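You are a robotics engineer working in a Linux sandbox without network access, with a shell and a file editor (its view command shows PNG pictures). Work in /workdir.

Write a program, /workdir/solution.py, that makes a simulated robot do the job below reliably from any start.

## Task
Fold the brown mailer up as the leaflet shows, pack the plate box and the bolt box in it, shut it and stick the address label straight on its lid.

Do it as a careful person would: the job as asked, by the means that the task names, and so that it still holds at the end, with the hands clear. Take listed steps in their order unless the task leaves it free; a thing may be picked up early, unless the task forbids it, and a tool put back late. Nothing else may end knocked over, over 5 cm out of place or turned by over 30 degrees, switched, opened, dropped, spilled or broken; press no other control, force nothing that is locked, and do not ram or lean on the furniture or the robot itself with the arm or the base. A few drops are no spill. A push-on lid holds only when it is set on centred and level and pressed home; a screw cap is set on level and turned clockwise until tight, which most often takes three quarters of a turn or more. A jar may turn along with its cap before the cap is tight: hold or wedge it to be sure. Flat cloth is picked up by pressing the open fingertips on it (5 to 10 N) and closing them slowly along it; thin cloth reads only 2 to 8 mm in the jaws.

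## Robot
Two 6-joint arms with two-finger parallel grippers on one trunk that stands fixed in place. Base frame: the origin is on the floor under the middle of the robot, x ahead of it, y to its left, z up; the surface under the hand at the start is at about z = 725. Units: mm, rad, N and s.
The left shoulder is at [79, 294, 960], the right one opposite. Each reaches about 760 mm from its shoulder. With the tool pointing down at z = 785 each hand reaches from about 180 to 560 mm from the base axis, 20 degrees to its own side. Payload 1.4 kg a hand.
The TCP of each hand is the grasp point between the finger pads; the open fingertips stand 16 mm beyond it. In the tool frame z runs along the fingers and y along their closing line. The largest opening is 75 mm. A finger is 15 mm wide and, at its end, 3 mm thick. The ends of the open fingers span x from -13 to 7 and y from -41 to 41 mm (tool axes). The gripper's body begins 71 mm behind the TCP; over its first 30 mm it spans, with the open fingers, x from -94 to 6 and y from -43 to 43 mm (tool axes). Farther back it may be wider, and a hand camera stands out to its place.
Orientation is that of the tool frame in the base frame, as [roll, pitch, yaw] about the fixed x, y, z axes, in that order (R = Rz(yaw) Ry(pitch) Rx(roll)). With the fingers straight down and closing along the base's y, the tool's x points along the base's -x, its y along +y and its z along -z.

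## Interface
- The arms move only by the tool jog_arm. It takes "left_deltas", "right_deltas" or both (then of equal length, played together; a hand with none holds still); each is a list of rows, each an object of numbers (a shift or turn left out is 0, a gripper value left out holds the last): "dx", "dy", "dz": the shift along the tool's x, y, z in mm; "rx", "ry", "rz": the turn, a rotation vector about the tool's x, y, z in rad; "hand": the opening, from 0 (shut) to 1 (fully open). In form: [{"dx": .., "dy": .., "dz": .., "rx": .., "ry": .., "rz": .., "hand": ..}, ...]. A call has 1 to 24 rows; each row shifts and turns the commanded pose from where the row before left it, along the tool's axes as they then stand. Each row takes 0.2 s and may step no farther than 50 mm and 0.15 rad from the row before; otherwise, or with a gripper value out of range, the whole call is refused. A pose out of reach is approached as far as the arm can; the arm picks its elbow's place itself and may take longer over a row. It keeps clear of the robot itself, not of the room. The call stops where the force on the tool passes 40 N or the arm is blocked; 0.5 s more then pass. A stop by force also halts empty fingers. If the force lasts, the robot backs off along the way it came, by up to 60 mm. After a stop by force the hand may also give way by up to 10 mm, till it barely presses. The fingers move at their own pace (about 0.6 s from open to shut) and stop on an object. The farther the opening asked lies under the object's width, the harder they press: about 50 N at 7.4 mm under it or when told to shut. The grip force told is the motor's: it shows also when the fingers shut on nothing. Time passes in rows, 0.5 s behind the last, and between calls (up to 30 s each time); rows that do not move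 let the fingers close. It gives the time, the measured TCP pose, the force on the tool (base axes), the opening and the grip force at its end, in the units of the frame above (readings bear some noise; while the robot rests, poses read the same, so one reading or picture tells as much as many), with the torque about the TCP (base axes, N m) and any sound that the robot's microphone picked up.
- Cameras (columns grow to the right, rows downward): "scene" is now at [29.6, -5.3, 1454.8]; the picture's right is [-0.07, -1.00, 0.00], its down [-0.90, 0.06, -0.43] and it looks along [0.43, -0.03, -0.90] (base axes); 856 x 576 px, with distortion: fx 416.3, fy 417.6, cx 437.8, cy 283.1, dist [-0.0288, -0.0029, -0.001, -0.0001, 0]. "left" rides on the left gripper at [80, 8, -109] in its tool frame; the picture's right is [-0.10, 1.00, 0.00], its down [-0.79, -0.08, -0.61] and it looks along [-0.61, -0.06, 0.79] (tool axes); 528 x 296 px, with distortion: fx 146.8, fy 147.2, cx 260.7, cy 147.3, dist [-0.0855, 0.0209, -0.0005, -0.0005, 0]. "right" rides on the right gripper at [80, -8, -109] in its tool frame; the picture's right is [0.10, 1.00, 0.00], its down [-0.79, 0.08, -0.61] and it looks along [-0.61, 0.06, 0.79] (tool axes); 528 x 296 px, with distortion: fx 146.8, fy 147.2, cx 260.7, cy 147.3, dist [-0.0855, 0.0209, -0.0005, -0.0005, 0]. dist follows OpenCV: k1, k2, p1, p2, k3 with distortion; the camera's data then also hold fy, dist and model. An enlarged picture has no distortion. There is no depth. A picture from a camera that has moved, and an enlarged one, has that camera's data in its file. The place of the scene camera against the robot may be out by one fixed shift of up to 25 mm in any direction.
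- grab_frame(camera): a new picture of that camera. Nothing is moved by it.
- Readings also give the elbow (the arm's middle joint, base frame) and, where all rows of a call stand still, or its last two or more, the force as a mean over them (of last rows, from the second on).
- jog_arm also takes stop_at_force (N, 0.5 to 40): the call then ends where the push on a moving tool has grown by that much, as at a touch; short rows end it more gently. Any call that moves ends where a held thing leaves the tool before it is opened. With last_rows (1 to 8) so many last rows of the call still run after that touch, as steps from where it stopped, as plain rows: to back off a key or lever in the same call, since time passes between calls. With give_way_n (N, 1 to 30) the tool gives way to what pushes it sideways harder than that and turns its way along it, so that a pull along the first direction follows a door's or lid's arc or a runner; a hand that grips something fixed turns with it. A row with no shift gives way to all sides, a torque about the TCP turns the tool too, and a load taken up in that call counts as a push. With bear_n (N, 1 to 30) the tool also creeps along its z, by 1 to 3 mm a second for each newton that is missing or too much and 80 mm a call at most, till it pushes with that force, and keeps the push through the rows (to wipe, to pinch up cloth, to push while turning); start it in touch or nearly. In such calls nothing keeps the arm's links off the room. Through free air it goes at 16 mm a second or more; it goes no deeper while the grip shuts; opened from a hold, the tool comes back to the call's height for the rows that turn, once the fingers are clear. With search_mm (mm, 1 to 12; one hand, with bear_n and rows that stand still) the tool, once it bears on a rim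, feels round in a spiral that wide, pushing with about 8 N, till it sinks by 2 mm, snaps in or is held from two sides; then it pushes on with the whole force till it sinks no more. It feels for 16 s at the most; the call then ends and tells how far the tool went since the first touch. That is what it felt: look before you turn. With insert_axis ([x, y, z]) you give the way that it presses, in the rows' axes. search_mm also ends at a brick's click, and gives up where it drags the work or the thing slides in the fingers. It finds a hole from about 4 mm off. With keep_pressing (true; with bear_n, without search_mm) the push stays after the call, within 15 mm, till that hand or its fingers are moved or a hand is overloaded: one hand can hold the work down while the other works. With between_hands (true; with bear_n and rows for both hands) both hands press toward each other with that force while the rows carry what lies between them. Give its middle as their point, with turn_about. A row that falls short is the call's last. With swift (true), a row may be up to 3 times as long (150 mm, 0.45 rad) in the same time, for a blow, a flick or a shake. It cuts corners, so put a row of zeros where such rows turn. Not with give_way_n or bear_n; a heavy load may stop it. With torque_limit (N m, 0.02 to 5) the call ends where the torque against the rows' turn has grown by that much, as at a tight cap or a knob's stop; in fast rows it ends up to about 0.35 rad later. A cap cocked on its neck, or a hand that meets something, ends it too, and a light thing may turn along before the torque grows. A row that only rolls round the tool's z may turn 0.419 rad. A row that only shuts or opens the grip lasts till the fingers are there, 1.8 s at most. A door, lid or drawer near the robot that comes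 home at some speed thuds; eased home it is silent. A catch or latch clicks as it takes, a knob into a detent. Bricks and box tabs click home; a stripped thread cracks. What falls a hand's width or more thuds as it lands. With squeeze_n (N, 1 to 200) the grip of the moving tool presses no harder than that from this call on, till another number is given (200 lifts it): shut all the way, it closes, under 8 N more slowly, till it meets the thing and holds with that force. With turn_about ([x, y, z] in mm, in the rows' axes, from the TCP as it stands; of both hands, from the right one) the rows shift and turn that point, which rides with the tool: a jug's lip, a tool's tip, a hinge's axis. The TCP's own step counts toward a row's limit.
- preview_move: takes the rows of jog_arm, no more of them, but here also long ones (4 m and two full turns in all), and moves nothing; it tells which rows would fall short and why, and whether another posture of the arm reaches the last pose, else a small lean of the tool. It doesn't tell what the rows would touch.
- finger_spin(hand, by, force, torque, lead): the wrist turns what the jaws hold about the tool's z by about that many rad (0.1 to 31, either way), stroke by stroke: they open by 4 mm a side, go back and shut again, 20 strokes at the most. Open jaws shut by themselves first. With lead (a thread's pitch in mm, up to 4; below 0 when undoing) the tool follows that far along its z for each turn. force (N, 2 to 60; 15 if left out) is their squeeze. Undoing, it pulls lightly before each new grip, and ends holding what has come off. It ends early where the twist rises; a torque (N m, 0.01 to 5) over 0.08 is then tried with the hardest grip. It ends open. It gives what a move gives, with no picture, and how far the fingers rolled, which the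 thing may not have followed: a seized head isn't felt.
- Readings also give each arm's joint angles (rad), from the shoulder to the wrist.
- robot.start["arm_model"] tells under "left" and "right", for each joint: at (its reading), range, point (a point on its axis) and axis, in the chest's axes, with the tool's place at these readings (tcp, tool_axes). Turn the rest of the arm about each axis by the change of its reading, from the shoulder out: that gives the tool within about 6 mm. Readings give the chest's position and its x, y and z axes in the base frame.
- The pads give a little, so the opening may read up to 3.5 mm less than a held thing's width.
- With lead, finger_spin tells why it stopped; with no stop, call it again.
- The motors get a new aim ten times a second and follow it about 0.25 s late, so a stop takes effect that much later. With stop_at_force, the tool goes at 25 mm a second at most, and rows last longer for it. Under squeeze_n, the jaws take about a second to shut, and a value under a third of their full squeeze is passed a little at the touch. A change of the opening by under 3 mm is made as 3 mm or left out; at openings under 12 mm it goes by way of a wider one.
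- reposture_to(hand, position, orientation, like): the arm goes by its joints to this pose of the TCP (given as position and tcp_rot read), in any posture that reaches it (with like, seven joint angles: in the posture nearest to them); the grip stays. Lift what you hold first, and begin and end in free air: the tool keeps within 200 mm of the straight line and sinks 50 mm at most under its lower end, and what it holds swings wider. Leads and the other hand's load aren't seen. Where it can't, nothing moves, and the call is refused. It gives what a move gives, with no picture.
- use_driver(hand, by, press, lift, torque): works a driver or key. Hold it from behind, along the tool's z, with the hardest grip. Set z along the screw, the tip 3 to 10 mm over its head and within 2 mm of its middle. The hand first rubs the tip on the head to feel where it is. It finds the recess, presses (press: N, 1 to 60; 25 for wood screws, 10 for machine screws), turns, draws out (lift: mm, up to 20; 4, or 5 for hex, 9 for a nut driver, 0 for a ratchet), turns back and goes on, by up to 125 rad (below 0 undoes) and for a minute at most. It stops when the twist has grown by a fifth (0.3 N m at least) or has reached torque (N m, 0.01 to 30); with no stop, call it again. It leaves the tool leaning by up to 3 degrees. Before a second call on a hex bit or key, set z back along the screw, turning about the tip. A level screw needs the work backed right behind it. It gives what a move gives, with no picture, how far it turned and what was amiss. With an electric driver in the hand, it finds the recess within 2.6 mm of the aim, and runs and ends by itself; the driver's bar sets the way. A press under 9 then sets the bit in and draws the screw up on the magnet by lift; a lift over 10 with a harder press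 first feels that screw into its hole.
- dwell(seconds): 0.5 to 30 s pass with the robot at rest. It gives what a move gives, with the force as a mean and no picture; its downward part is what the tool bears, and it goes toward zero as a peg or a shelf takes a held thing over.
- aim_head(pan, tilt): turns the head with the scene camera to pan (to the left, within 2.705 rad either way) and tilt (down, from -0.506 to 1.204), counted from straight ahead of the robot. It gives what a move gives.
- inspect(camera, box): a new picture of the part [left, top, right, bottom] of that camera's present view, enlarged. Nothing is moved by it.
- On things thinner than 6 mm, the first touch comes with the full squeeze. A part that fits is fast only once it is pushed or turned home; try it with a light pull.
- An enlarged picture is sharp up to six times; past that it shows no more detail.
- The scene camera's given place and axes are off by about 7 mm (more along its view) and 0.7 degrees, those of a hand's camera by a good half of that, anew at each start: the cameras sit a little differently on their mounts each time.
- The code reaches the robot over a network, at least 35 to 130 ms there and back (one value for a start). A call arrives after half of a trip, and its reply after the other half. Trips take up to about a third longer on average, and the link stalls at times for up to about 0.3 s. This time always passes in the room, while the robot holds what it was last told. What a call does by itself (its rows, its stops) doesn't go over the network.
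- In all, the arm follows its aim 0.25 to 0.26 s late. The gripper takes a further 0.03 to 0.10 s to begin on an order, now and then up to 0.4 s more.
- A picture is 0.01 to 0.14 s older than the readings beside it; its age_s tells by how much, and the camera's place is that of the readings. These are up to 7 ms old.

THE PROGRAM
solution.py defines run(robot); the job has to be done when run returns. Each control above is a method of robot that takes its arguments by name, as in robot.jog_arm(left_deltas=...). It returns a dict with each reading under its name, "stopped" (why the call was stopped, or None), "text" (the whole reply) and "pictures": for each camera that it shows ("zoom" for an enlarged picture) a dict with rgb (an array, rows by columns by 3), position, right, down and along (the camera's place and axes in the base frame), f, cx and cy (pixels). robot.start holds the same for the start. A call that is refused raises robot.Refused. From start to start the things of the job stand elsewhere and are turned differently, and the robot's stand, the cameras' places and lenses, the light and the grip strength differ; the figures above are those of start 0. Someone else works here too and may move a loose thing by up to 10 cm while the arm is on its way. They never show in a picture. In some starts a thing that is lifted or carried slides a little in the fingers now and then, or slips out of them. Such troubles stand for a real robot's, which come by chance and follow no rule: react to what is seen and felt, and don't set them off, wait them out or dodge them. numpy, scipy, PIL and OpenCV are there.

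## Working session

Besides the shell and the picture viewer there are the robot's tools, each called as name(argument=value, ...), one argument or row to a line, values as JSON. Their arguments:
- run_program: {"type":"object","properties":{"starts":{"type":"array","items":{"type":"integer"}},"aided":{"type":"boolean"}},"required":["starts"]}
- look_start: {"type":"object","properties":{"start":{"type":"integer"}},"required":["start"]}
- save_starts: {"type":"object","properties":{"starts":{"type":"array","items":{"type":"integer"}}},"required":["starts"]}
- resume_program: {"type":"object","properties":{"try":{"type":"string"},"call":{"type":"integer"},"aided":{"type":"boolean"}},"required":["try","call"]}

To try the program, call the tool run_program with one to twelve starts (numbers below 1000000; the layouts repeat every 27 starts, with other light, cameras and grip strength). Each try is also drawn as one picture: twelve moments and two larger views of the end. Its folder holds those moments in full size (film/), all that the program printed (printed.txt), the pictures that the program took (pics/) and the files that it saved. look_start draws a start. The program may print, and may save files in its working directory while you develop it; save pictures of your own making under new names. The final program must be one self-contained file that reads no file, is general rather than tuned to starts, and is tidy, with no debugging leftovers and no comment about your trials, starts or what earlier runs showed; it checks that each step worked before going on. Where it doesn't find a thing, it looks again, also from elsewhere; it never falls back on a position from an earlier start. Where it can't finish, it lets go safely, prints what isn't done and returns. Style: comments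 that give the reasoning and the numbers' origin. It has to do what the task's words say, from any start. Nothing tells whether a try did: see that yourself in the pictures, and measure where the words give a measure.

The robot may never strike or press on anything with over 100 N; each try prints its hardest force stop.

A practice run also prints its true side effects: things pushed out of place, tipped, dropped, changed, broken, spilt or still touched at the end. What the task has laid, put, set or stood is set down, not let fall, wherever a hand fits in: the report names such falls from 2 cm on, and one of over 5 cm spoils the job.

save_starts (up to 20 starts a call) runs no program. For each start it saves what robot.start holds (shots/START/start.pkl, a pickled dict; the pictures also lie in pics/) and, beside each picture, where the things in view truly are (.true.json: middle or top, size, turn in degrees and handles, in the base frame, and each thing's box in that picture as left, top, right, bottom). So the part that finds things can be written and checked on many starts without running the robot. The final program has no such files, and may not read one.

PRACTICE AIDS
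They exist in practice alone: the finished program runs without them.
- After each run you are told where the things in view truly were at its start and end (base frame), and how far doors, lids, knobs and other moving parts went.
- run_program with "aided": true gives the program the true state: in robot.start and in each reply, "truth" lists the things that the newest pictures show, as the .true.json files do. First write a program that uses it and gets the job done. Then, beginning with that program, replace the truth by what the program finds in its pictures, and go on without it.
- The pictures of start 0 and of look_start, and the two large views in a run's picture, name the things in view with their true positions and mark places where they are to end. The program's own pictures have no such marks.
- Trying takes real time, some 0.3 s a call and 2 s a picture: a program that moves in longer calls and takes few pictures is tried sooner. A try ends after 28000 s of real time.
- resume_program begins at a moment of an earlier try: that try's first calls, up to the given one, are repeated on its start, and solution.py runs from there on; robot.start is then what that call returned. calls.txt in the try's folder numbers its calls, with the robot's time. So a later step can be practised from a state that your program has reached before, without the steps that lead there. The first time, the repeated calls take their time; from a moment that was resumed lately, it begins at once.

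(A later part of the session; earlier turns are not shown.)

resume_program(
  try="103_start10",
  call=473,
  aided=true,
)

```text
start 10: the program ran to its end; ended at 1116 s after 20 calls; force stops 0; side effects: none; picture: runs/105_start10/film.png
truly, at the start (base frame, mm): brown mailer middle [394.0, 21.0, 726.0], turned -90.0 degrees; plate box middle [336.0, 366.0, 735.0], turned -179.0 degrees; brown mailer inside top [398.0, 21.0, 728.0], turned -90.0 degrees; bolt box middle [536.0, 351.0, 734.0], turned 176.0 degrees; address label middle [570.0, -256.0, 800.0], turned -124.0 degrees; brown mailer left inner wall middle [394.0, 230.0, 726.0], turned to 0.0 degrees (shut 90.0, open 0.0); brown mailer left wall top middle [394.0, 196.0, 726.0], turned to 0.0 degrees (shut 90.0, open 0.0); brown mailer left outer wall middle [394.0, 161.0, 726.0], turned to 0.0 degrees (shut 90.0, open 0.0); brown mailer right front ear middle [302.0, -111.0, 726.0], turned to -0.0 degrees (shut 90.0, open 0.0); brown mailer front wall middle [301.0, 21.0, 726.0], turned to 0.0 degrees (shut 90.0, open 0.0); brown mailer left front ear middle [302.0, 153.0, 726.0], turned to -0.0 degrees (shut 90.0, open 0.0); brown mailer left back ear middle [486.0, 153.0, 726.0], turned to 0.0 degrees (shut 90.0, open 0.0); brown mailer right outer wall middle [394.0, -119.0, 726.0], turned to 0.0 degrees (shut 90.0, open 0.0); brown mailer right wall top middle [393.0, -154.0, 726.0], turned to 0.0 degrees (shut 90.0, open 0.0); brown mailer right inner wall middle [393.0, -188.0, 726.0], turned to 0.0 degrees (shut 90.0, open 0.0); brown mailer right back ear middle [485.0, -112.0, 726.0], turned to 0.0 degrees (shut 90.0, open 0.0)
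truly, at the end (base frame, mm): brown mailer middle [460.0, 4.0, 726.0], turned -90.0 degrees; plate box middle [495.0, 37.0, 738.0], turned 91.0 degrees; brown mailer inside top [464.0, 4.0, 728.0], turned -90.0 degrees; bolt box middle [444.0, -13.0, 737.0], turned 91.0 degrees; address label middle [570.0, -256.0, 800.0], turned -124.0 degrees; brown mailer left lid wing middle [462.0, 101.0, 815.0], turned to 87.9 degrees (shut 90.0, open 0.0); brown mailer left wall top middle [459.0, 109.0, 790.0], turned to 85.2 degrees (shut 90.0, open 0.0); brown mailer left front ear middle [425.0, 109.0, 757.0], turned to 89.5 degrees (shut 90.0, open 0.0); brown mailer right lid wing middle [462.0, -94.0, 815.0], turned to 87.9 degrees (shut 90.0, open 0.0); brown mailer left outer wall middle [459.0, 112.0, 758.0], turned to 89.6 degrees (shut 90.0, open 0.0); brown mailer right wall top middle [460.0, -102.0, 790.0], turned to 86.0 degrees (shut 90.0, open 0.0); brown mailer left inner wall middle [459.0, 105.0, 759.0], turned to 94.2 degrees (shut 90.0, open 0.0); brown mailer right front ear middle [425.0, -102.0, 757.0], turned to 89.5 degrees (shut 90.0, open 0.0); label feeder middle [608.0, -281.0, 762.0], turned -124.0 degrees; brown mailer right outer wall middle [460.0, -105.0, 758.0], turned to 89.6 degrees (shut 90.0, open 0.0); brown mailer right inner wall middle [460.0, -98.0, 759.0], turned to 93.3 degrees (shut 90.0, open 0.0)
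truly, parts that move: brown mailer left inner wall turns from 90 (shut) to 0 (open) degrees: 0 at the start, 0 to 94.2 on the way, 94.2 at the end; brown mailer left wall top turns from 90 (shut) to 0 (open) degrees: 0 at the start, 0 to 85.4 on the way, 85.2 at the end; brown mailer left outer wall turns from 90 (shut) to 0 (open) degrees: 0 at the start, 0 to 89.6 on the way, 89.6 at the end; brown mailer right front ear turns from 90 (shut) to 0 (open) degrees: -0 at the start, -0 to 89.5 on the way, 89.5 at the end; brown mailer front wall turns from 90 (shut) to 0 (open) degrees: 0 at the start, 0 to 91.2 on the way, 89.4 at the end; brown mailer left front ear turns from 90 (shut) to 0 (open) degrees: -0 at the start, -0 to 89.6 on the way, 89.5 at the end; brown mailer left back ear turns from 90 (shut) to 0 (open) degrees: 0 at the start, 0 to 0 on the way, 0 at the end; brown mailer right outer wall turns from 90 (shut) to 0 (open) degrees: 0 at the start, 0 to 89.6 on the way, 89.6 at the end
```

```bash
cd /workdir; ./L 30
```

```text
1074s travel:1414 l e[-2 -4 -5.] F[1 2 0.] w38
1078s fold_lid:2022 l e[ 3 1 14.] F[-2 2 5.] w31
1081s release:1865
1083s let_go:1476 r e[-2 -1 -3.] F[-0 -0 -1.] w24
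1088s travel:1414 r e[ 2 7 -1.] F[1 2 0.] w24
1090s track:1659 l e[4 1 2.] F[ 0 -0 11.] w31
1091s track:1659 l e[ 3 -0 5.] F[-4 -0 10.] w31
1092s track:1659 l e[ 3 -1 7.] F[-2 -1 8.] w31
1094s track:1659 l e[ 3 -4 7.] F[ 1 -0 5.] w31
1095s track:1659 l e[ 3 -3 10.] F[-2 -2 7.] w31
1098s fold_lid:2028 l e[-7 2 -8.] F[-0 1 4.] w74
1099s track:1659 l e[-7 4 -0.] F[-1 -0 8.] w74
1100s track:1659 l e[-7 4 8.] F[-5 -0 13.] w74
1102s fold_lid:2031 l e[-9 1 4.] F[-4 -0 21.] w74
1111s let_go:1476 l e[-3 -3 -7.] F[2 1 0.] w74
SNAP 0 1111s end: Lwing=88 Rwing=88 front=89 lid=57 tuck=92 | [426.0, -48.0 -68 | plate [-34 36 12.] 0.0 t0 | bolt [ 14 -15 11.] 0.0 t0
1116s travel:1414 l e[ 1 3 -0.] F[ 0 1 -1.] w74
SNAP 1 1116s parked: Lwing=88 Rwing=88 tuck=92 | [460.0, 4.0 -90 | plate [-33 35 12.] 1.0 t0 | bolt [ 17 -16 11.] 1.0 t0
END real 86s cpu 1s sim 1116s calls 20
```

```bash
cd /workdir && wc -l src/*.py devlayer.py && cat src/a_base.py src/b_mailer.py
```

```text
   278 src/a_base.py
   102 src/b_mailer.py
   137 src/c_rig.py
   317 src/d_see.py
   133 src/e_things.py
    52 src/f_label.py
   213 src/g_moves.py
   185 src/m_job.py
   234 src/n_place.py
   216 src/o_fold.py
   105 src/p_pack.py
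    66 src/q_shut.py
    71 src/r_label.py
   116 src/s_steps.py
   193 devlayer.py
  2418 total
import itertools
import re

import cv2
import numpy as np
from scipy.spatial import cKDTree
from scipy.spatial.transform import Rotation

UP = np.array([0.0, 0.0, 1.0])
HANDS = ("left", "right")
OTHER = {"left": "right", "right": "left"}
# The sign of the mailer's x on each hand's side (x runs to the robot's right, y to the lid).
SIDE = {"left": -1, "right": 1}


class GiveUp(Exception):
    """The job cannot go on; the text says what is not done."""


class Blocked(Exception):
    """A move ended before its last row."""


# ---------------------------------------------------------------- geometry

def vec(*v):
    return np.array(v, float)


def unit(v):
    return v / np.maximum(np.linalg.norm(v, axis=-1, keepdims=True), 1e-12)


def turn(rotvec):
    return cv2.Rodrigues(np.asarray(rotvec, float))[0]


def rotvec(R):
    return Rotation.from_matrix(R).as_rotvec()


def sin(deg):
    return np.sin(np.radians(deg))


def cos(deg):
    return np.cos(np.radians(deg))


def wrap(deg):
    return (deg + 180) % 360 - 180


def yawed(deg):
    return Rotation.from_rotvec(np.radians(deg)[..., None] * UP).as_matrix()


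def axes(z, x):
    """The tool attitude with its fingers along z and its camera side as near to x as can be."""
    z = unit(np.asarray(z, float))
    x = unit(x - z * (x @ z))
    return np.column_stack([x, np.cross(z, x), z])


def pointing(azimuth, tilt, camera):
    """Fingers `tilt` degrees off straight down towards `azimuth`, the camera on the side `camera`."""
    return axes(vec(cos(azimuth) * sin(tilt), sin(azimuth) * sin(tilt), -cos(tilt)),
                vec(cos(camera), sin(camera), 0))


class Frame:
    """A place on the table, or an array of them: an origin and a turn about the vertical."""

    def __init__(self, origin, yaw):
        self.origin, self.yaw = np.asarray(origin, float), np.asarray(yaw, float)
        self.R = yawed(self.yaw)

    def __call__(self, *p):
        return self.origin + (self.R @ np.asarray(p[0] if len(p) == 1 else p, float)[..., None])[..., 0]

    def __getitem__(self, index):
        return Frame(self.origin[index], self.yaw[index])

    def local(self, p):
        return ((np.asarray(p, float) - self.origin)[..., None, :] @ self.R)[..., 0, :]

    def inverse(self):
        return Frame(self.local(np.zeros(3)), -self.yaw)


def cheapest_chain(costs, links):
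    """One option for each station, such that their costs and those of the links between them sum to least."""
    total, choices = costs[0], []
    for cost in costs[1:]:
        ways = total + links
        choices.append(ways.argmin(1))
        total = cost + ways.min(1)
    chain = [total.argmin()]
    for choice in choices[::-1]:
        chain.insert(0, choice[chain[0]])
    return chain, total.min()


# ---------------------------------------------------------------- the arms

# The middle of the shut fingertips in the tool frame (task sheet: 16 mm beyond the TCP).
TIP = vec(1, 0, 16)
OPEN = 75.0
# The edge of the gripper's body behind the fingers' straight side (task sheet).
PALM = vec(6, 0, -71)


def fingertip(R, towards, opening=OPEN):
    """The tool point at the tip of that finger which lies towards the given direction. The tip is
    12 mm wide, so a leaning finger stands on its lower corner."""
    return TIP + vec(-6 * np.clip(R[2, 0] / 0.15, -1, 1), np.sign(R[:, 1] @ towards) * (opening / 2 + 1), 0)


def leading(R, push):
    """The point of the shut fingertips (12 by 5 mm) that comes first in the direction `push`."""
    return TIP + np.clip(unit(push) @ R / 0.3, -1, 1) * (6, 2.5, 0)


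def _attitudes(step=13):
    tilts = np.arange(0, 80, step)
    ways = [(a, t) for t in tilts for a in np.linspace(0, 360, int(360 * sin(t) / step) + 1, endpoint=False)]
    return np.array([pointing(a, t, a) @ yawed(roll) for a, t in ways for roll in range(0, 360, 20)])


# All attitudes with the fingers pointing below the level, and what it costs to swing from one to another.
ATTITUDES = _attitudes()
SWING = np.degrees(np.arccos(np.clip((np.inner(*[ATTITUDES.reshape(-1, 9).astype(np.float32)] * 2) - 1) / 2, -1, 1)))
SWING_COST = np.where(SWING < 25, 0.02 * SWING ** 2, np.inf)


class Aim:
    """A waypoint, or an array of them: tool point `at` on `point` with attitude R, exerting `force` there."""

    def __init__(self, point, R, opening=None, force=None, at=TIP):
        self.point, self.R, self.opening, self.at = np.asarray(point, float), R, opening, at
        self.force = np.zeros(3) if force is None else np.asarray(force, float)

    @property
    def tcp(self):
        return self.point - self.R @ self.at

    def moved(self, shift, opening=None, force=None):
        return Aim(self.point + shift, self.R, self.opening if opening is None else opening, force, self.at)

    def placed(self, frame):
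        """The same waypoint, given in `frame` (or in each of many), in base coordinates."""
        return Aim(frame(self.point), frame.R @ self.R, self.opening, frame.R @ self.force, self.at)


class Arm:
    """Kinematics of one arm, with its link lengths taken from robot.start["arm_model"]."""

    JOINTS = [0, 1, 3, 4, 5, 6]       # the third of the seven readings is no joint and stays 0
    # N m per rad: the torque read over how far each joint stays behind its command.
    # The links bend by another 6 % of that, which only the hand's camera shows.
    STIFFNESS = vec(80, 80, 80, 10, 10, 10) / 1.06

    # What the calibration may find, as standard deviations: offsets of the six joints (degrees), a shift
    # of the whole arm (mm), and the hand camera's shift (mm) and turn (degrees) on its mount.
    SLACK = vec(1, 1, 1, 4, 4, 4, 10, 10, 10, 3, 3, 3, 0.4, 0.4, 0.4)

    def __init__(self, model, chest):
        self.errors = np.zeros(len(self.SLACK))
        self.load = np.zeros((0, 4))       # balls that fill what the hand carries
        pick = lambda key: np.array(model[key], float)[self.JOINTS]
        self.rest, self.range = pick("at"), pick("range")
        self.points, self.axes = pick("point") + chest, unit(pick("axis"))
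        self.crosses = np.cross(np.eye(3), self.axes[:, None])
        self.tcp = np.array(model["tcp"]) + chest
        u, _, v = np.linalg.svd(np.array(model["tool_axes"]).T)
        self.R = u @ v
        # With all joints at zero the arm stands upright, which lays its lengths bare.
        p, R, pts, axs = self.chain(np.zeros(6))
        self.sign = -np.sign(axs[0, 2])
        self.foot, self.shoulder = pts[0], pts[1]
        self.upper = np.linalg.norm(pts[2] - pts[1])
        fore = pts[3] - pts[2]
        self.fore, self.crank = np.linalg.norm(fore), np.arctan2(fore[0], fore[2])
        wrist = vec(pts[5, 0], pts[4, 1], pts[4, 2])
        self.neck, self.wrist = np.linalg.norm(wrist - pts[3]), R.T @ (wrist - p)

    def chain(self, q):
        """TCP poses and the joints' points and axes, for joint angles of any leading shape."""
        R, t, pts, axs = np.eye(3) + 0 * q[..., :1, None], 0 * q[..., :3], [], []
        for i, (point, axis, cross) in enumerate(zip(self.points, self.axes, self.crosses)):
            pts.append(R @ point + t)
            axs.append(R @ axis)
            angle = q[..., i, None, None] - self.rest[i]
            R = R + R @ (np.sin(angle) * cross + (1 - np.cos(angle)) * (cross @ cross))
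            t = pts[-1] - R @ point
        return R @ self.tcp + t, R @ self.R, np.stack(pts, -2), np.stack(axs, -2)

    def solve(self, p, R, true=True):
        """Joint readings for true (or read) TCP poses of any leading shape, their least distance from a
        limit (negative if out of reach), and the places of shoulder, elbow, wrist pitch joint and wrist."""
        dot = lambda a, b: (a * b).sum(-1)
        offsets, shift = np.radians(self.errors[:6]) * true, self.errors[6:9] * true
        wrist = p - shift + R @ self.wrist
        azimuth = np.arctan2(wrist[..., 1] - self.foot[1], wrist[..., 0] - self.foot[0])
        out = np.stack([np.cos(azimuth), np.sin(azimuth), 0 * azimuth], -1)
        across = np.cross(UP, out)
        z, x = R[..., 2], R[..., 0]
        pitch = np.arctan2(dot(z, out), z[..., 2]) % (2 * np.pi)
        neck = np.sin(pitch)[..., None] * out + np.cos(pitch)[..., None] * UP
        joint = wrist - self.neck * neck
        shoulder = vec(*self.foot[:2], self.shoulder[2]) + (self.shoulder[0] - self.foot[0]) * out
        r, h = dot(joint - shoulder, out), (joint - shoulder)[..., 2]
        bend = (r * r + h * h - self.upper ** 2 - self.fore ** 2) / (2 * self.upper * self.fore)
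        gamma = np.arccos(np.clip(bend, -1, 1))
        q2 = np.arctan2(r, h) - np.arctan2(self.fore * np.sin(gamma), self.upper + self.fore * np.cos(gamma))
        q3 = gamma - self.crank
        x0 = np.cos(pitch)[..., None] * out - np.sin(pitch)[..., None] * UP
        q = np.stack([-self.sign * azimuth, q2, q3, pitch - q2 - q3,
                      np.arccos(np.clip(-self.sign * dot(z, across), -1, 1)),
                      -self.sign * np.arctan2(dot(np.cross(x0, x), z), dot(x0, x))], -1) - offsets
        margin = np.minimum(q - self.range[:, 0], self.range[:, 1] - q).min(-1)
        # A nearly stretched elbow counts as a limit too: there the arm cannot push along itself.
        margin = np.minimum(margin, 3 * (0.94 - bend))
        elbow = shoulder + self.upper * (np.sin(q2)[..., None] * out + np.cos(q2)[..., None] * UP)
        return q, margin, np.stack([shoulder, elbow, joint, wrist], -2) + shift

    def place(self, q, errors=None):
        """The true pose at these joint readings."""
        errors = self.errors if errors is None else errors
        p, R = self.chain(q + np.radians(errors[:6]))[:2]
        return p + errors[6:9], R

    def true(self, p, R, errors=None):
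        """The true pose for a pose as it is read."""
        q = self.solve(p, R, False)[0]
        (p0, R0), (p1, R1) = self.chain(q)[:2], self.place(q, errors)
        return p + p1 - p0, R1 @ R0.T @ R

    def command(self, aim):
        """The pose to command so that the soft joints, once bent, give the aim's pose and force."""
        q = self.solve(aim.tcp, aim.R)[0]
        p0, R0, pts, axs = self.chain(q + np.radians(self.errors[:6]))
        levers = np.cross(axs, (aim.point - self.errors[6:9])[..., None, :] - pts)
        p1, R1 = self.chain(q + (levers * aim.force[..., None, :]).sum(-1) / 1000 / self.STIFFNESS)[:2]
        return aim.tcp + p1 - p0 - self.errors[6:9], R1 @ np.swapaxes(R0, -1, -2) @ aim.R


def hand_balls(opening):
    """Balls (x, y, z, radius; tool frame) that fill fingers, slide, motor and camera."""
    finger = [(1, 1, 13, 3), (-4, 3, 0, 6), (-2, 4, -15, 7), (-20, 4, -12, 6), (-2, 7, -32, 9),
              (-22, 7, -32, 9), (-42, 6, -32, 8)]
    balls = [(x, s * (opening / 2 + y), z, r) for x, y, z, r in finger for s in (-1, 1)]
    balls += [(x, s * (opening / 2 + 10), -58, 13) for x in (-6, -32, -58, -85) for s in (-1, 1)]
    balls += [(x, y, -86, 20) for x in (-12, -44, -76) for y in (-26, 0, 26)]
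    balls += [(-44, 0, -120, 34), (-44, 0, -166, 40), (10, 0, -127, 9), (35, 0, -127, 9),
              (60, 0, -127, 9), (86, 0, -126, 22)]
    return np.array(balls, float)


LINKS = 11       # so many of an arm's balls, the last, fill the wrist's motor and the links


def arm_balls(arm, p, R, opening):
    """Centres (leading shape of p, ball, 3) and radii of the balls that fill a whole arm."""
    hand = np.vstack([hand_balls(opening), arm.load])
    joints = arm.solve(p, R)[2]
    t = np.linspace(0.2, 1, 5)[:, None]
    links = [joints[..., i, None, :] * (1 - t) + joints[..., i + 1, None, :] * t for i in (0, 1)]
    shoulder, elbow, joint, wrist = np.moveaxis(joints, -2, 0)
    motor = wrist + 65 * unit(np.cross(wrist - joint, np.cross(elbow - shoulder, joint - elbow)))
    centres = p[..., None, :] + hand[:, :3] @ np.swapaxes(R, -1, -2)
    return np.concatenate([centres, motor[..., None, :]] + links, -2), np.r_[hand[:, 3], 35, np.full(10, 42.0)]


def gap(a, b):
    """The least distance between two sets of balls."""
    distance = np.linalg.norm(a[0][..., :, None, :] - b[0][..., None, :, :], axis=-1)
    return (distance - a[1][:, None] - b[1]).min((-1, -2))


# ---------------------------------------------------------------- the mailer

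CARD = 3.0


def _blank():
    """The die-cut blank, measured off a rectified picture (mm; x along the box, y to the lid).
    name: (parent, a point of its crease, the way it lies from there, outline)."""
    both = lambda half: half + [(-x, y) for x, y in half[::-1]]
    notch = [(11, -124), (8, -117), (3, -113.5)]
    panels = {
        "base": (None, None, None, both([(108, -62), (108, 62)])),
        "front": ("base", (0, -62), (0, -1), both([(105.5, -62), (105.5, -124)] + notch)),
        "back": ("base", (0, 62), (0, 1), both([(105, 62), (105, 124.6)])),
        "lid": ("back", (0, 124.6), (0, 1), both([(97, 124.6), (97, 243)])),
        "tuck": ("lid", (0, 243), (0, 1), both([(92.5, 243), (92.5, 282), (90, 291), (83, 298), (73, 301)])),
    }
    ear = [(105, 64), (159, 64), (163, 68), (163, 106), (138, 120), (105, 121.5)]
    wing = [(97, 128), (108, 130), (120, 138), (134, 153), (151, 177), (151, 220), (97, 238)]
    for hand, s in SIDE.items():
        flap = lambda parent, x, outline: (parent, (s * x, 0), (s, 0), [(s * a, b) for a, b in outline])
        panels.update({
            f"{hand} front ear": flap("front", 105, [(x, -y) for x, y in ear]),
            f"{hand} back ear": flap("back", 105, ear),
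            f"{hand} wing": flap("lid", 96.5, wing),
            f"{hand} outer": flap("base", 108, [(108, -63), (171, -63), (171, 63), (108, 63)]),
            f"{hand} top": flap(f"{hand} outer", 171, [(171, -59), (177.4, -59), (177.4, 59), (171, 59)]),
            f"{hand} inner": flap(f"{hand} top", 177.4, [(177.4, -59), (240, -56), (240, 56), (177.4, 59)]),
        })
    return panels


PANELS = _blank()


class Hinge:
    """A crease through `point`; its flap lies along `flat` at 0 degrees and along `raised` at 90."""

    def __init__(self, point, flat, raised=UP):
        self.point, self.flat, self.raised = np.asarray(point, float), np.asarray(flat, float), raised

    def along(self, angle):
        return self.flat * cos(angle) + self.raised * sin(angle)

    def normal(self, angle):
        return self.along(angle + 90)

    def at(self, angle, radius, behind=0.0):
        """A point `radius` out on the flap and `behind` it on the side that pushes it on."""
        return self.point + radius * self.along(angle) - behind * self.normal(angle)

    def astride(self, angle, side, lean):
        """The attitude of fingers that point down both faces of the flap at `angle`. They lean by `lean`
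        towards `side`, a way along the crease; the camera is on the other side."""
        return axes(side * sin(lean) - self.along(angle) * cos(lean), -side)


def panel_poses(angles):
    """For each panel the (R, t) that takes points of the flat blank to their folded places."""
    poses = {}
    for name, (parent, point, way, _) in PANELS.items():
        if parent is None:
            poses[name] = np.eye(3), vec(0, 0, CARD / 2)
            continue
        R, t = poses[parent]
        Q, pivot = turn(vec(way[1], -way[0], 0) * np.radians(angles.get(name, 0.0))), vec(*point, 0)
        poses[name] = R @ Q, t + R @ (pivot - Q @ pivot)
    return poses


def crease(name, angles, x=0.0, y=0.0):
    """The named panel's crease as it now stands (mailer frame), taken at blank position x or y."""
    parent, point, way, _ = PANELS[name]
    R, t = panel_poses(angles)[parent]
    return Hinge(R @ vec(point[0] or x, point[1] or y, 0) + t, R @ vec(*way, 0), R @ UP)


def outside(angles, panel, x, y, behind=0.0):
    """Where the blank's point x, y lies on the panel's outer face (or `behind` it), and the inward normal."""
    R, t = panel_poses(angles)[panel]
    return R @ vec(x, y, -CARD / 2 - behind) + t, R @ UP


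def _samples(outline, pitch=8):
    outline = np.array(outline, np.float32)
    low, high = outline.min(0), outline.max(0)
    grid = [(x, y) for x in np.arange(low[0], high[0], pitch) for y in np.arange(low[1], high[1], pitch)]
    points = [p for p in grid if cv2.pointPolygonTest(outline, (float(p[0]), float(p[1])), True) > 3]
    for a, b in zip(outline, np.roll(outline, -1, 0)):
        points += list(np.linspace(a, b, int(np.linalg.norm(b - a) / pitch) + 1, endpoint=False))
    return np.c_[np.array(points), np.zeros(len(points))]


SAMPLES = {name: _samples(panel[3]) for name, panel in PANELS.items()}


def card_points(angles, names=PANELS):
    """Points all over the folded card (mailer frame)."""
    poses = panel_poses(angles)
    return np.vstack([SAMPLES[name] @ poses[name][0].T + poses[name][1] for name in names])
```

```bash
cd /workdir && cat src/c_rig.py src/g_moves.py
```

```text
# ---------------------------------------------------------------- moving the hands

class Rig:
    """Both arms. The robot takes relative rows only, so the commanded poses are kept here."""

    def __init__(self, robot):
        self.robot, self.reading = robot, robot.start
        chest = np.array(robot.start["chest position"], float)
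        self.arms = {h: Arm(robot.start["arm_model"][h], chest) for h in HANDS}
        self.commanded = {h: self.read(h) for h in HANDS}
        self.mounts = {h: (robot.start["pictures"][h]["position"] - self.read(h)[0]) @ self.read(h)[1] for h in HANDS}
        self.aims = {h: self.here(h) for h in HANDS}
        self.clicks = 0

    def read(self, hand):
        return (np.array(self.reading[hand + "_position"], float),
                Rotation.from_euler("xyz", self.reading[hand + "_tcp_rot"]).as_matrix())

    def pose(self, hand):
        return self.arms[hand].true(*self.read(hand))

    def camera_error(self, hand, read, errors=None):
        """The rigid motion (R, t) from where the hand's camera is said to be to where it is."""
        arm = self.arms[hand]
        errors = arm.errors if errors is None else errors
        p, R = arm.true(*read, errors)
        Q = R @ turn(np.radians(errors[12:])) @ read[1].T
        return Q, p + R @ (self.mounts[hand] + errors[9:12]) - Q @ (read[0] + read[1] @ self.mounts[hand])

    def tip(self, hand, at=TIP):
        p, R = self.pose(hand)
        return p + R @ at

    def here(self, hand, at=TIP):
        return Aim(self.tip(hand, at), self.pose(hand)[1], at=at)

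    def force(self, hand):
        """The force on the tool."""
        return np.array(self.reading[hand + "_ft_force"], float)

    def opening(self, hand):
        return self.reading[hand + "_gripper_width"]

    def jog(self, **arguments):
        self.reading = self.robot.jog_arm(**arguments)
        self.clicks += self.reading["text"].count("click")

    def rows(self, goals, step, swing):
        """Cuts the way through `goals` ({hand: (position, attitude, opening)}) into rows.
        Each comes with the commanded poses that it leads to."""
        now, rows = dict(self.commanded), []
        for goal in goals:
            start = dict(now)
            turns = {h: rotvec(start[h][1].T @ goal[h][1]) for h in goal}
            count = int(np.ceil(max(1, *(max(np.linalg.norm(goal[h][0] - start[h][0]) / step,
                                             np.linalg.norm(turns[h]) / swing) - 1e-6 for h in goal))))
            for share in np.arange(1, count + 1) / count:
                row = {}
                for h, (end, _, opening) in goal.items():
                    p, R = start[h][0] + (end - start[h][0]) * share, start[h][1] @ turn(turns[h] * share)
                    delta = np.r_[now[h][1].T @ (p - now[h][0]), rotvec(now[h][1].T @ R)]
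                    row[h] = dict(zip(("dx", "dy", "dz", "rx", "ry", "rz"), map(float, delta)))
                    if opening is not None:
                        row[h]["hand"] = float(np.clip(opening / OPEN, 0, 1))
                    now[h] = p, R
                rows.append((row, dict(now)))
        return rows

    def go(self, paths, step=30.0, swing=0.13, **options):
        """Plays {hand: aim or list of aims} together, `step` mm and `swing` rad a row at the most."""
        paths = {h: path if isinstance(path, list) else [path] for h, path in paths.items()}
        aims = [{h: path[min(i, len(path) - 1)] for h, path in paths.items()} for i in range(max(map(len, paths.values())))]
        rows = self.rows([{h: (*self.arms[h].command(a), a.opening) for h, a in both.items()} for both in aims], step, swing)
        while rows:
            self.jog(**{h + "_deltas": [row[h] for row, _ in rows[:24]] for h in rows[0][0]}, **options)
            stopped = self.reading["stopped"]
            if not stopped and "out of reach" not in self.reading["text"]:
                self.commanded, rows = rows[:24][-1][1], rows[24:]
                continue
            # A stop puts the commands of both hands where the hands are.
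            for h in HANDS if stopped else paths:
                self.commanded[h] = self.read(h)
            if not stopped or "held thing left" not in stopped:
                self.aims.update({h: self.here(h) for h in (HANDS if stopped else paths)})
                raise Blocked(stopped or "a pose is out of reach")
            # Card that springs out from between the fingers is no reason to stop.
            rest = rows[int(re.search(r"row (\d+)", stopped)[1]) - 1:]
            rows = self.rows([{h: (*poses[h], OPEN * row[h]["hand"] if "hand" in row.get(h, ()) else None) for h in HANDS}
                              for row, poses in rest], step, swing)
        self.aims.update(aims[-1])

    def settle(self, hand, aim):
        """Goes to an aim in free air and makes up for sag and friction. Gives a function that does so for
        other aims nearby."""
        shift, spin = np.zeros(3), np.zeros(3)
        mend = lambda a: Aim(a.point + shift, turn(spin) @ a.R, a.opening, a.force, a.at)
        for _ in range(4):
            self.go({hand: mend(aim)}, step=15)
            miss, twist = aim.point - self.tip(hand, aim.at), rotvec(aim.R @ self.pose(hand)[1].T)
            if np.linalg.norm(miss) < 1.2 and np.linalg.norm(twist) < 0.012:
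                break
            shift, spin = np.clip(shift + 0.8 * miss, -15, 15), np.clip(spin + 0.8 * twist, -0.08, 0.08)
        return mend

    def wait(self, seconds):
        self.reading = self.robot.dwell(seconds=seconds)

    def touch(self, hand, aim):
        """Lowers the tool point from where it is onto the surface at `aim`; gives the height read there."""
        self.go({hand: [aim.moved(12 * UP), aim.moved(-2 * UP), aim.moved(-4 * UP, force=-3 * UP)]}, step=7)
        return self.tip(hand, aim.at)[2]

    def press(self, hand, aim, force):
        """Stands the hand on `aim` with a downward force. The arm is stiff that way, so the full force is
        fed forward from the pose read in a light touch, not from the pose aimed at."""
        self.go({hand: [aim.moved(6 * UP), aim, aim.moved(0, force=-9 * UP)]}, step=8)
        self.go({hand: self.here(hand, aim.at).moved(0, aim.opening, -force * UP)}, step=6)

    def balls(self, hand, aim=None, opening=None):
        aim = aim or self.aims[hand]
        return arm_balls(self.arms[hand], aim.tcp, aim.R, self.opening(hand) if opening is None else opening)

    def margin(self, hand, p, R):
        """How far poses are from the arm's limits (rad). The robot refuses poses with any part of the
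        hand within 170 mm of the trunk's middle plane; 100 mm from there count as one radian."""
        balls = hand_balls(OPEN)
        ahead = (p[..., None, 0] + R[..., 0, :] @ balls[:, :3].T - balls[:, 3]).min(-1)
        return np.minimum(self.arms[hand].solve(p, R)[1], (ahead - 160) / 100)

    def glide(self, hand, start, end):
        """Waypoints from one aim to another with all joints turning evenly, which keeps off their limits."""
        arm = self.arms[hand]
        a, b = arm.solve(start.tcp, start.R)[0], arm.solve(end.tcp, end.R)[0]
        poses = [arm.place(q) for q in np.linspace(a, b, int(max(np.abs(b - a).max() / 0.1, np.linalg.norm(end.tcp - start.tcp) / 25)) + 2)[1:-1]]
        return [Aim(p + R @ TIP, R, end.opening) for p, R in poses] + [end]


# ---------------------------------------------------------------- the folds, as aims in the mailer's frame
#
# A crease keeps about 0.58 of the angle that it is held at for some seconds, so all flaps are overfolded.
# The long creases yield at about 0.33 N m, the wings' at 0.15 and the ears' at 0.05; the forces follow
# from that. Each class has `work`, the aims by hand that decide where the mailer may lie for it.

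AWAY = vec(0, 1, 0)


def mirrored(hand, x, y, z, azimuth, tilt, camera, opening=0, force=0):
    """An aim that is given for the left hand, or its mirror image for the right one."""
    if hand == "right":
        x, azimuth, camera = -x, 180 - azimuth, 180 - camera
    return Aim((x, y, z), pointing(azimuth, tilt, camera), opening, -force * UP)


class Pry:
    """Raises a flat flap: one fingertip stands just inside its crease, the other squeezes its cut edge, and
    the hand rolls about the first. The slight roll at the start sets the outer fingertip on the table."""

    def __init__(self, hand, hinge, length, side, lean):
        self.hand, self.hinge, self.length, self.wide = hand, hinge, length, min(length + 14, OPEN)
        self.R = hinge.astride(90 - 2.3, side, lean)
        self.stand = Aim(hinge.at(0, -9, -CARD / 2), self.R, self.wide, at=self.inner(self.wide))
        self.work = {hand: [Aim(self.stand.point, hinge.astride(88 + roll, side, lean), self.wide, -23 * UP, self.stand.at)
                            for roll in (0, 15, 30, 44)]}

    def inner(self, opening):
        return fingertip(self.R, -self.hinge.flat, opening)


class FrontFold:
    """One finger goes under the pried front wall and pushes it over; the other stays ahead of the wall."""

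    def __init__(self, hand, first=0, over=142):
        self.hand, side, hinge = hand, vec(-SIDE[hand], 0, 0), crease("front", {}, x=SIDE[hand] * 70)

        def finger(point, attack, force=None):
            R = hinge.astride(attack, side, 38)
            return Aim(point, R, 40, force, fingertip(R, hinge.flat, 40))
        # At about 140 degrees the ears meet the side flaps.
        self.arc = [finger(hinge.at(a, np.interp(a, (20, 60), (52, 45)), np.interp(a, (20, 60), (12, 2.5))), np.interp(a, (50, 130), (60, 90)),
                           np.interp(a, (25, 50), (2, 6)) * hinge.normal(a)) for a in np.linspace(max(first, 32), over, 16)]
        self.entry = [finger(hinge.at(0, r, -z), 60) for r, z in ((76, 50), (76, 36), (72, 8), (52, 8))]
        if first > 32:
            self.entry = [self.arc[0].moved(out * hinge.along(first) - 10 * hinge.normal(first)) for out in (55, 0)]
        self.out = [finger(hinge.at(a, r, 6), 75) for a, r in ((120, 45), (100, 45), (78, 45), (80, 100))]
        self.work = {hand: self.entry + self.arc[1::2], OTHER[hand]: [mirrored(OTHER[hand], -35, 25, CARD, 120, 12, -90, 62, 22)]}
        self.shapes = [{"front": a} for a in (90, 120, over)]


class BackFold:
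    """A pried wing, lightly pinched, is the handle by which lid and back wall are swung over."""

    def __init__(self, hand, over=142):
        self.hand, self.over = hand, over
        self.pry = Pry(hand, crease(f"{hand} wing", {}, y=196), 54.5, AWAY, 42)
        self.entry = [self.grip(0, 0, 50, 76, 30), self.grip(0, 0, 50, 68, 4), self.grip(0, 0, 50, 24, 4)]
        self.first, self.second = self.arc(3, 20, 84), self.arc(46, 84, over)
        # The other hand must be able to stand on the base, and then on its side flap.
        self.work = {hand: self.entry + self.first[::3] + self.second[::-3],
                     OTHER[hand]: [mirrored(OTHER[hand], *stand, 62, 26) for stand in ((0, -25, CARD, 90, 12, -90), (-148, -19, CARD, 0, 24, 0))]}

    def grip(self, angle, force=0.0, opening=0, radius=22, under=None):
        # The wing bends and turns in the pinch on the way, which keeps the wrist within its range.
        lean, bend = np.interp(angle, (0, 20, 85, 125), (26, 20, -25, -42)), np.interp(angle, (0, 70, 142), (27, 24, -12))
        wall, wing = crease("back", {}), crease(f"{self.hand} wing", {"back": angle}, y=192)
        R = wing.astride(bend, wall.along(angle), lean)
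        point = wing.at(bend, radius, 2) if under is None else wing.at(0, radius, -under)
        return Aim(point, R, opening, force * wall.normal(angle), fingertip(R, -wing.normal(bend), opening))

    def arc(self, start, loaded, end):
        return [self.grip(a, np.interp(a, (start, loaded), (0.3, 2.6))) for a in np.linspace(start, end, int((end - start) / 8) + 1)]


class SideRoll:
    """One finger lifts the pried side and bends its inner wall over; then the other finger backs the outer
    wall, and the hand shuts on both. Last, the palm presses the tabs into their slots."""

    def __init__(self, hand):
        self.hand, self.root = hand, crease(f"{hand} outer", {}, y=29)
        self.entry = [self.finger(self.root.at(0, r, -z), 48, 0) for r, z in ((150, 40), (141, 6), (120, 6))]
        self.lift = [self.pushing(up, np.interp(up, (0, 25), (24, 40)), 50, 1.8, np.interp(up, (35, 75), (0, OPEN)), 51, np.interp(up, (0, 35), (12, 1)))
                     for up in np.linspace(4, 84, 12)]
        self.bend = [self.pushing(87, over, attack, 3, OPEN, lean=lean) for over, attack, lean in ((46, 52, 33), (58, 57, 38), (70, 62, 43), (82, 66, 48))]
        self.close = [self.closing(over) for over in (88, 100, 110, 120, 130, 142, 155, 168)]
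        self.shut = Aim(self.root.at(90, 17, -3.2), self.close[-1].R, 0, at=self.close[-1].at * (1, 0, 1))
        rolled = [Aim(self.shut.tcp + self.shut.R @ PALM, self.attitude(roll), 20, -24 * UP, PALM) for roll in (0, 22)]
        self.work = {hand: self.entry + (self.lift + self.bend + self.close)[::2] + rolled}
        self.stand = {OTHER[hand]: [mirrored(OTHER[hand], -59, -25, CARD, 90, 12, -90, 62, 22)]}
        # The back ear lies under the lid's wing, which leaves the hand about one way to fold it.
        self.ear = {hand: [mirrored(hand, -149, 68, 25, 0, 52, -84), mirrored(hand, -64, 48, 25, 49, 52, -35)]}

    def attitude(self, roll):
        return self.root.astride(90 + roll, AWAY, 48)

    def shape(self, up, over):
        """The side's creases with its outer wall at `up` and its inner wall bent by `over` against that."""
        top = np.interp(over, (0, 40, 125, 180), (0, 10, 10, 60))
        return {f"{self.hand} outer": up, f"{self.hand} top": top, f"{self.hand} inner": over - top}

    def finger(self, point, attack, opening, force=None, lean=30):
        R = self.root.astride(attack, AWAY, lean)
        return Aim(point, R, opening, force, fingertip(R, self.root.normal(attack), opening))

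    def on_wall(self, up, over, radius, behind=1.0):
        return outside(self.shape(up, over), f"{self.hand} inner", SIDE[self.hand] * (177.4 + radius), 29, behind)

    def pushing(self, up, over, attack, force, opening, radius=50, behind=1.0, lean=30):
        point, normal = self.on_wall(up, over, radius, behind)
        return self.finger(point, attack, opening, force * normal, lean)

    def closing(self, over):
        """The outer fingertip on the outer wall, with the inner one where it bends the inner wall to `over`."""
        attack, point = np.interp(over, (90, 135, 160), (66, 84, 90)), self.on_wall(88, over, np.interp(over, (85, 140), (51, 43)))[0]
        opening = ((self.root.at(88, 42, CARD / 2) - point) @ self.root.flat) / sin(attack) - 1
        inner = self.finger(point, attack, opening, lean=48)
        at = fingertip(inner.R, self.root.flat, opening)
        return Aim(inner.tcp + inner.R @ at, inner.R, opening, np.interp(over, (110, 170), (-4, 0)) * UP, at)


def front_grip():
    """The right hand's pinch on the front wall. It leans far outwards, clear of lid and wings."""
    hinge = crease("front", {}, x=45)
    return Aim(hinge.at(90, 36), hinge.astride(90, vec(-1, 0, 0), 42), 24)


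class WingFold:
    """The wing is pinched and turned about its crease; a push would fold the lid as well."""

    def __init__(self, hand, angles, over=146):
        self.hand, self.over, self.first = hand, over, angles[f"{hand} wing"]
        self.hinge = crease(f"{hand} wing", angles, y=205)
        self.work = {hand: [self.grip(self.first, 40, 55), self.grip(88, 36, 55)] + [self.grip(a) for a in np.linspace(self.first, over, 6)]}

    def grip(self, angle, opening=0, back=0):
        R = self.hinge.astride(angle, -UP, 45) @ yawed(180)
        return Aim(self.hinge.at(angle, 35) - back * R[:, 2], R, opening)


class TuckFold:
    """The tuck's crease is as stiff as the lid's, so a push would fold the lid instead. The left hand
    pinches the tuck and turns it, while it leans on the lid the other way; then it sets the lid upright."""

    def __init__(self, angles, over=122, back=-45):
        self.angles, lid, first = angles, angles["lid"], angles["tuck"]
        self.entry = [self.grip(lid, first, 0, 50, 78), self.grip(lid, first, 0, 50)]
        self.arc = [self.grip(np.interp(a, (first, over), (lid, back)), a, np.interp(a, (first, first + 40), (0, 5))) for a in np.linspace(first, over, 14)]
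        self.forward = [self.grip(a, over + back - a, force) for a, force in zip(np.linspace(back, 6, 6), (4, 2, 0, -1, -2, -2))]
        self.out = [self.grip(-2, 70)] + [self.grip(-2, 70, 0, 50)] * 3 + [self.grip(-2, 70, 0, 50, 78)]
        self.work = {"left": self.entry + self.arc[1::3] + self.forward[1::2] + self.out[-1:]}

    def grip(self, lid, tuck, force=0.0, opening=0, radius=24):
        hinge = crease("tuck", {**self.angles, "lid": lid}, x=-10)
        aim = Aim(hinge.at(tuck, radius), hinge.astride(tuck, vec(1, 0, 0), 40), opening)
        # Equal and opposite moments at both creases are one force through the lid's middle.
        middle = hinge.at(0, -59)
        return Aim(middle, aim.R, opening, -force * hinge.raised, (middle - aim.tcp) @ aim.R)


class LidFold:
    """One fingertip of the left hand bends the tuck under, the other comes behind the lid, and the palm bears
    on the fold. So held, the lid is carried down till the tuck is behind the front wall. Then the hand rolls
    onto the finger on the lid, which lets the tuck out, and presses."""

    BENT, ROLL, SIDEWAYS = 135, 25, vec(1, 0, 0)

    def __init__(self, angles):
        self.angles, lid, first = angles, angles["lid"], angles["tuck"]
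        self.entry = self.bending(lid, first, 20, 0, 30)
        self.bend = [self.bending(np.interp(a, (first, self.BENT), (lid, 8)), a, np.interp(a, (105, self.BENT), (20, 0)), np.interp(a, (first, first + 25), (1, 5)))
                     for a in np.linspace(first, self.BENT, 9)] + [self.carrying(8).moved(0)]
        self.carry = [self.carrying(a) for a in np.linspace(10, 72, 15)]
        self.roll = [self.pressing(72, aslant, opening) for aslant, opening in ((34, 41), (47, 52), (60, 64), (72, 74))]
        self.press = [self.pressing(a, a, 74) for a in (76, 81, 86, 90)]
        self.work = {"left": [self.entry] + self.bend[::3] + self.carry[::4] + self.roll[1::2] + self.press[-1:]}

    def fold(self, lid, x):
        return crease("tuck", {**self.angles, "lid": lid}, x=x)

    def bending(self, lid, tuck, gap, force, behind=CARD / 2):
        hinge, aslant = self.fold(lid, 15), np.interp(tuck, (self.angles["tuck"], self.BENT - 15), (5, self.ROLL))
        point, R = hinge.at(tuck, 36, behind), hinge.astride(-aslant, self.SIDEWAYS, 45)
        opening = ((point - hinge.point) @ hinge.raised + CARD / 2 + gap) / cos(aslant) - 2
        return Aim(point, R, min(opening, OPEN), force * unit(hinge.at(0, -118) - point), fingertip(R, hinge.raised, min(opening, OPEN)))

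    def carrying(self, lid):
        # Bearing down on the fold shuts the lid and keeps the box from sliding.
        hinge = self.fold(lid, -50)
        R, down = hinge.astride(-self.ROLL, self.SIDEWAYS, 45), np.interp(lid, (20, 60), (8, 3.5))
        force = -down * UP - max(2.8 - down * sin(lid), 0) / cos(lid) * AWAY
        return Aim(hinge.at(0, 2), R, 32, force, PALM + 10 * np.sign(R[:, 1] @ hinge.raised) * vec(0, 1, 0))

    def pressing(self, lid, aslant, opening, force=5.5):
        hinge = self.fold(lid, 15)
        R = hinge.astride(-aslant, self.SIDEWAYS, 45)
        return Aim(hinge.at(0, -58, CARD / 2), R, opening, -force * UP, fingertip(R, -hinge.normal(-aslant), opening))


def box_grip(name, lean, end, along):
    """A grip across the box, in its own axes, with the fingertips 5 mm above its underside."""
    R = yawed(end) @ axes(vec(sin(lean), 0, -cos(lean)), vec(1, 0, 0))
    return Aim((along, 0, 5 - SIZES[name][2] / 2), R, SIZES[name][1] + 22, at=fingertip(R, UP) * (1, 0, 1))


def lowering(name):
    """The box's places on its way into the mailer. The fingers are too thick to stand between a box and a
    wall, so the first box goes to the back wall tilted."""
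    x, tilt, ys = {"plate box": (-22, 22, (0, 8, 16, 31, 31)), "bolt box": (15, 0, (-14, -22, -23, -18, -18))}[name]
    floor = CARD + SIZES[name][1] / 2 * sin(tilt) + SIZES[name][2] / 2 * cos(tilt)
    return [Block((x, y, floor + up), turn(vec(np.radians(tilt), 0, 0)), SIZES[name]) for y, up in zip(ys, (80, 40, 20, 3, -1.5))]
```

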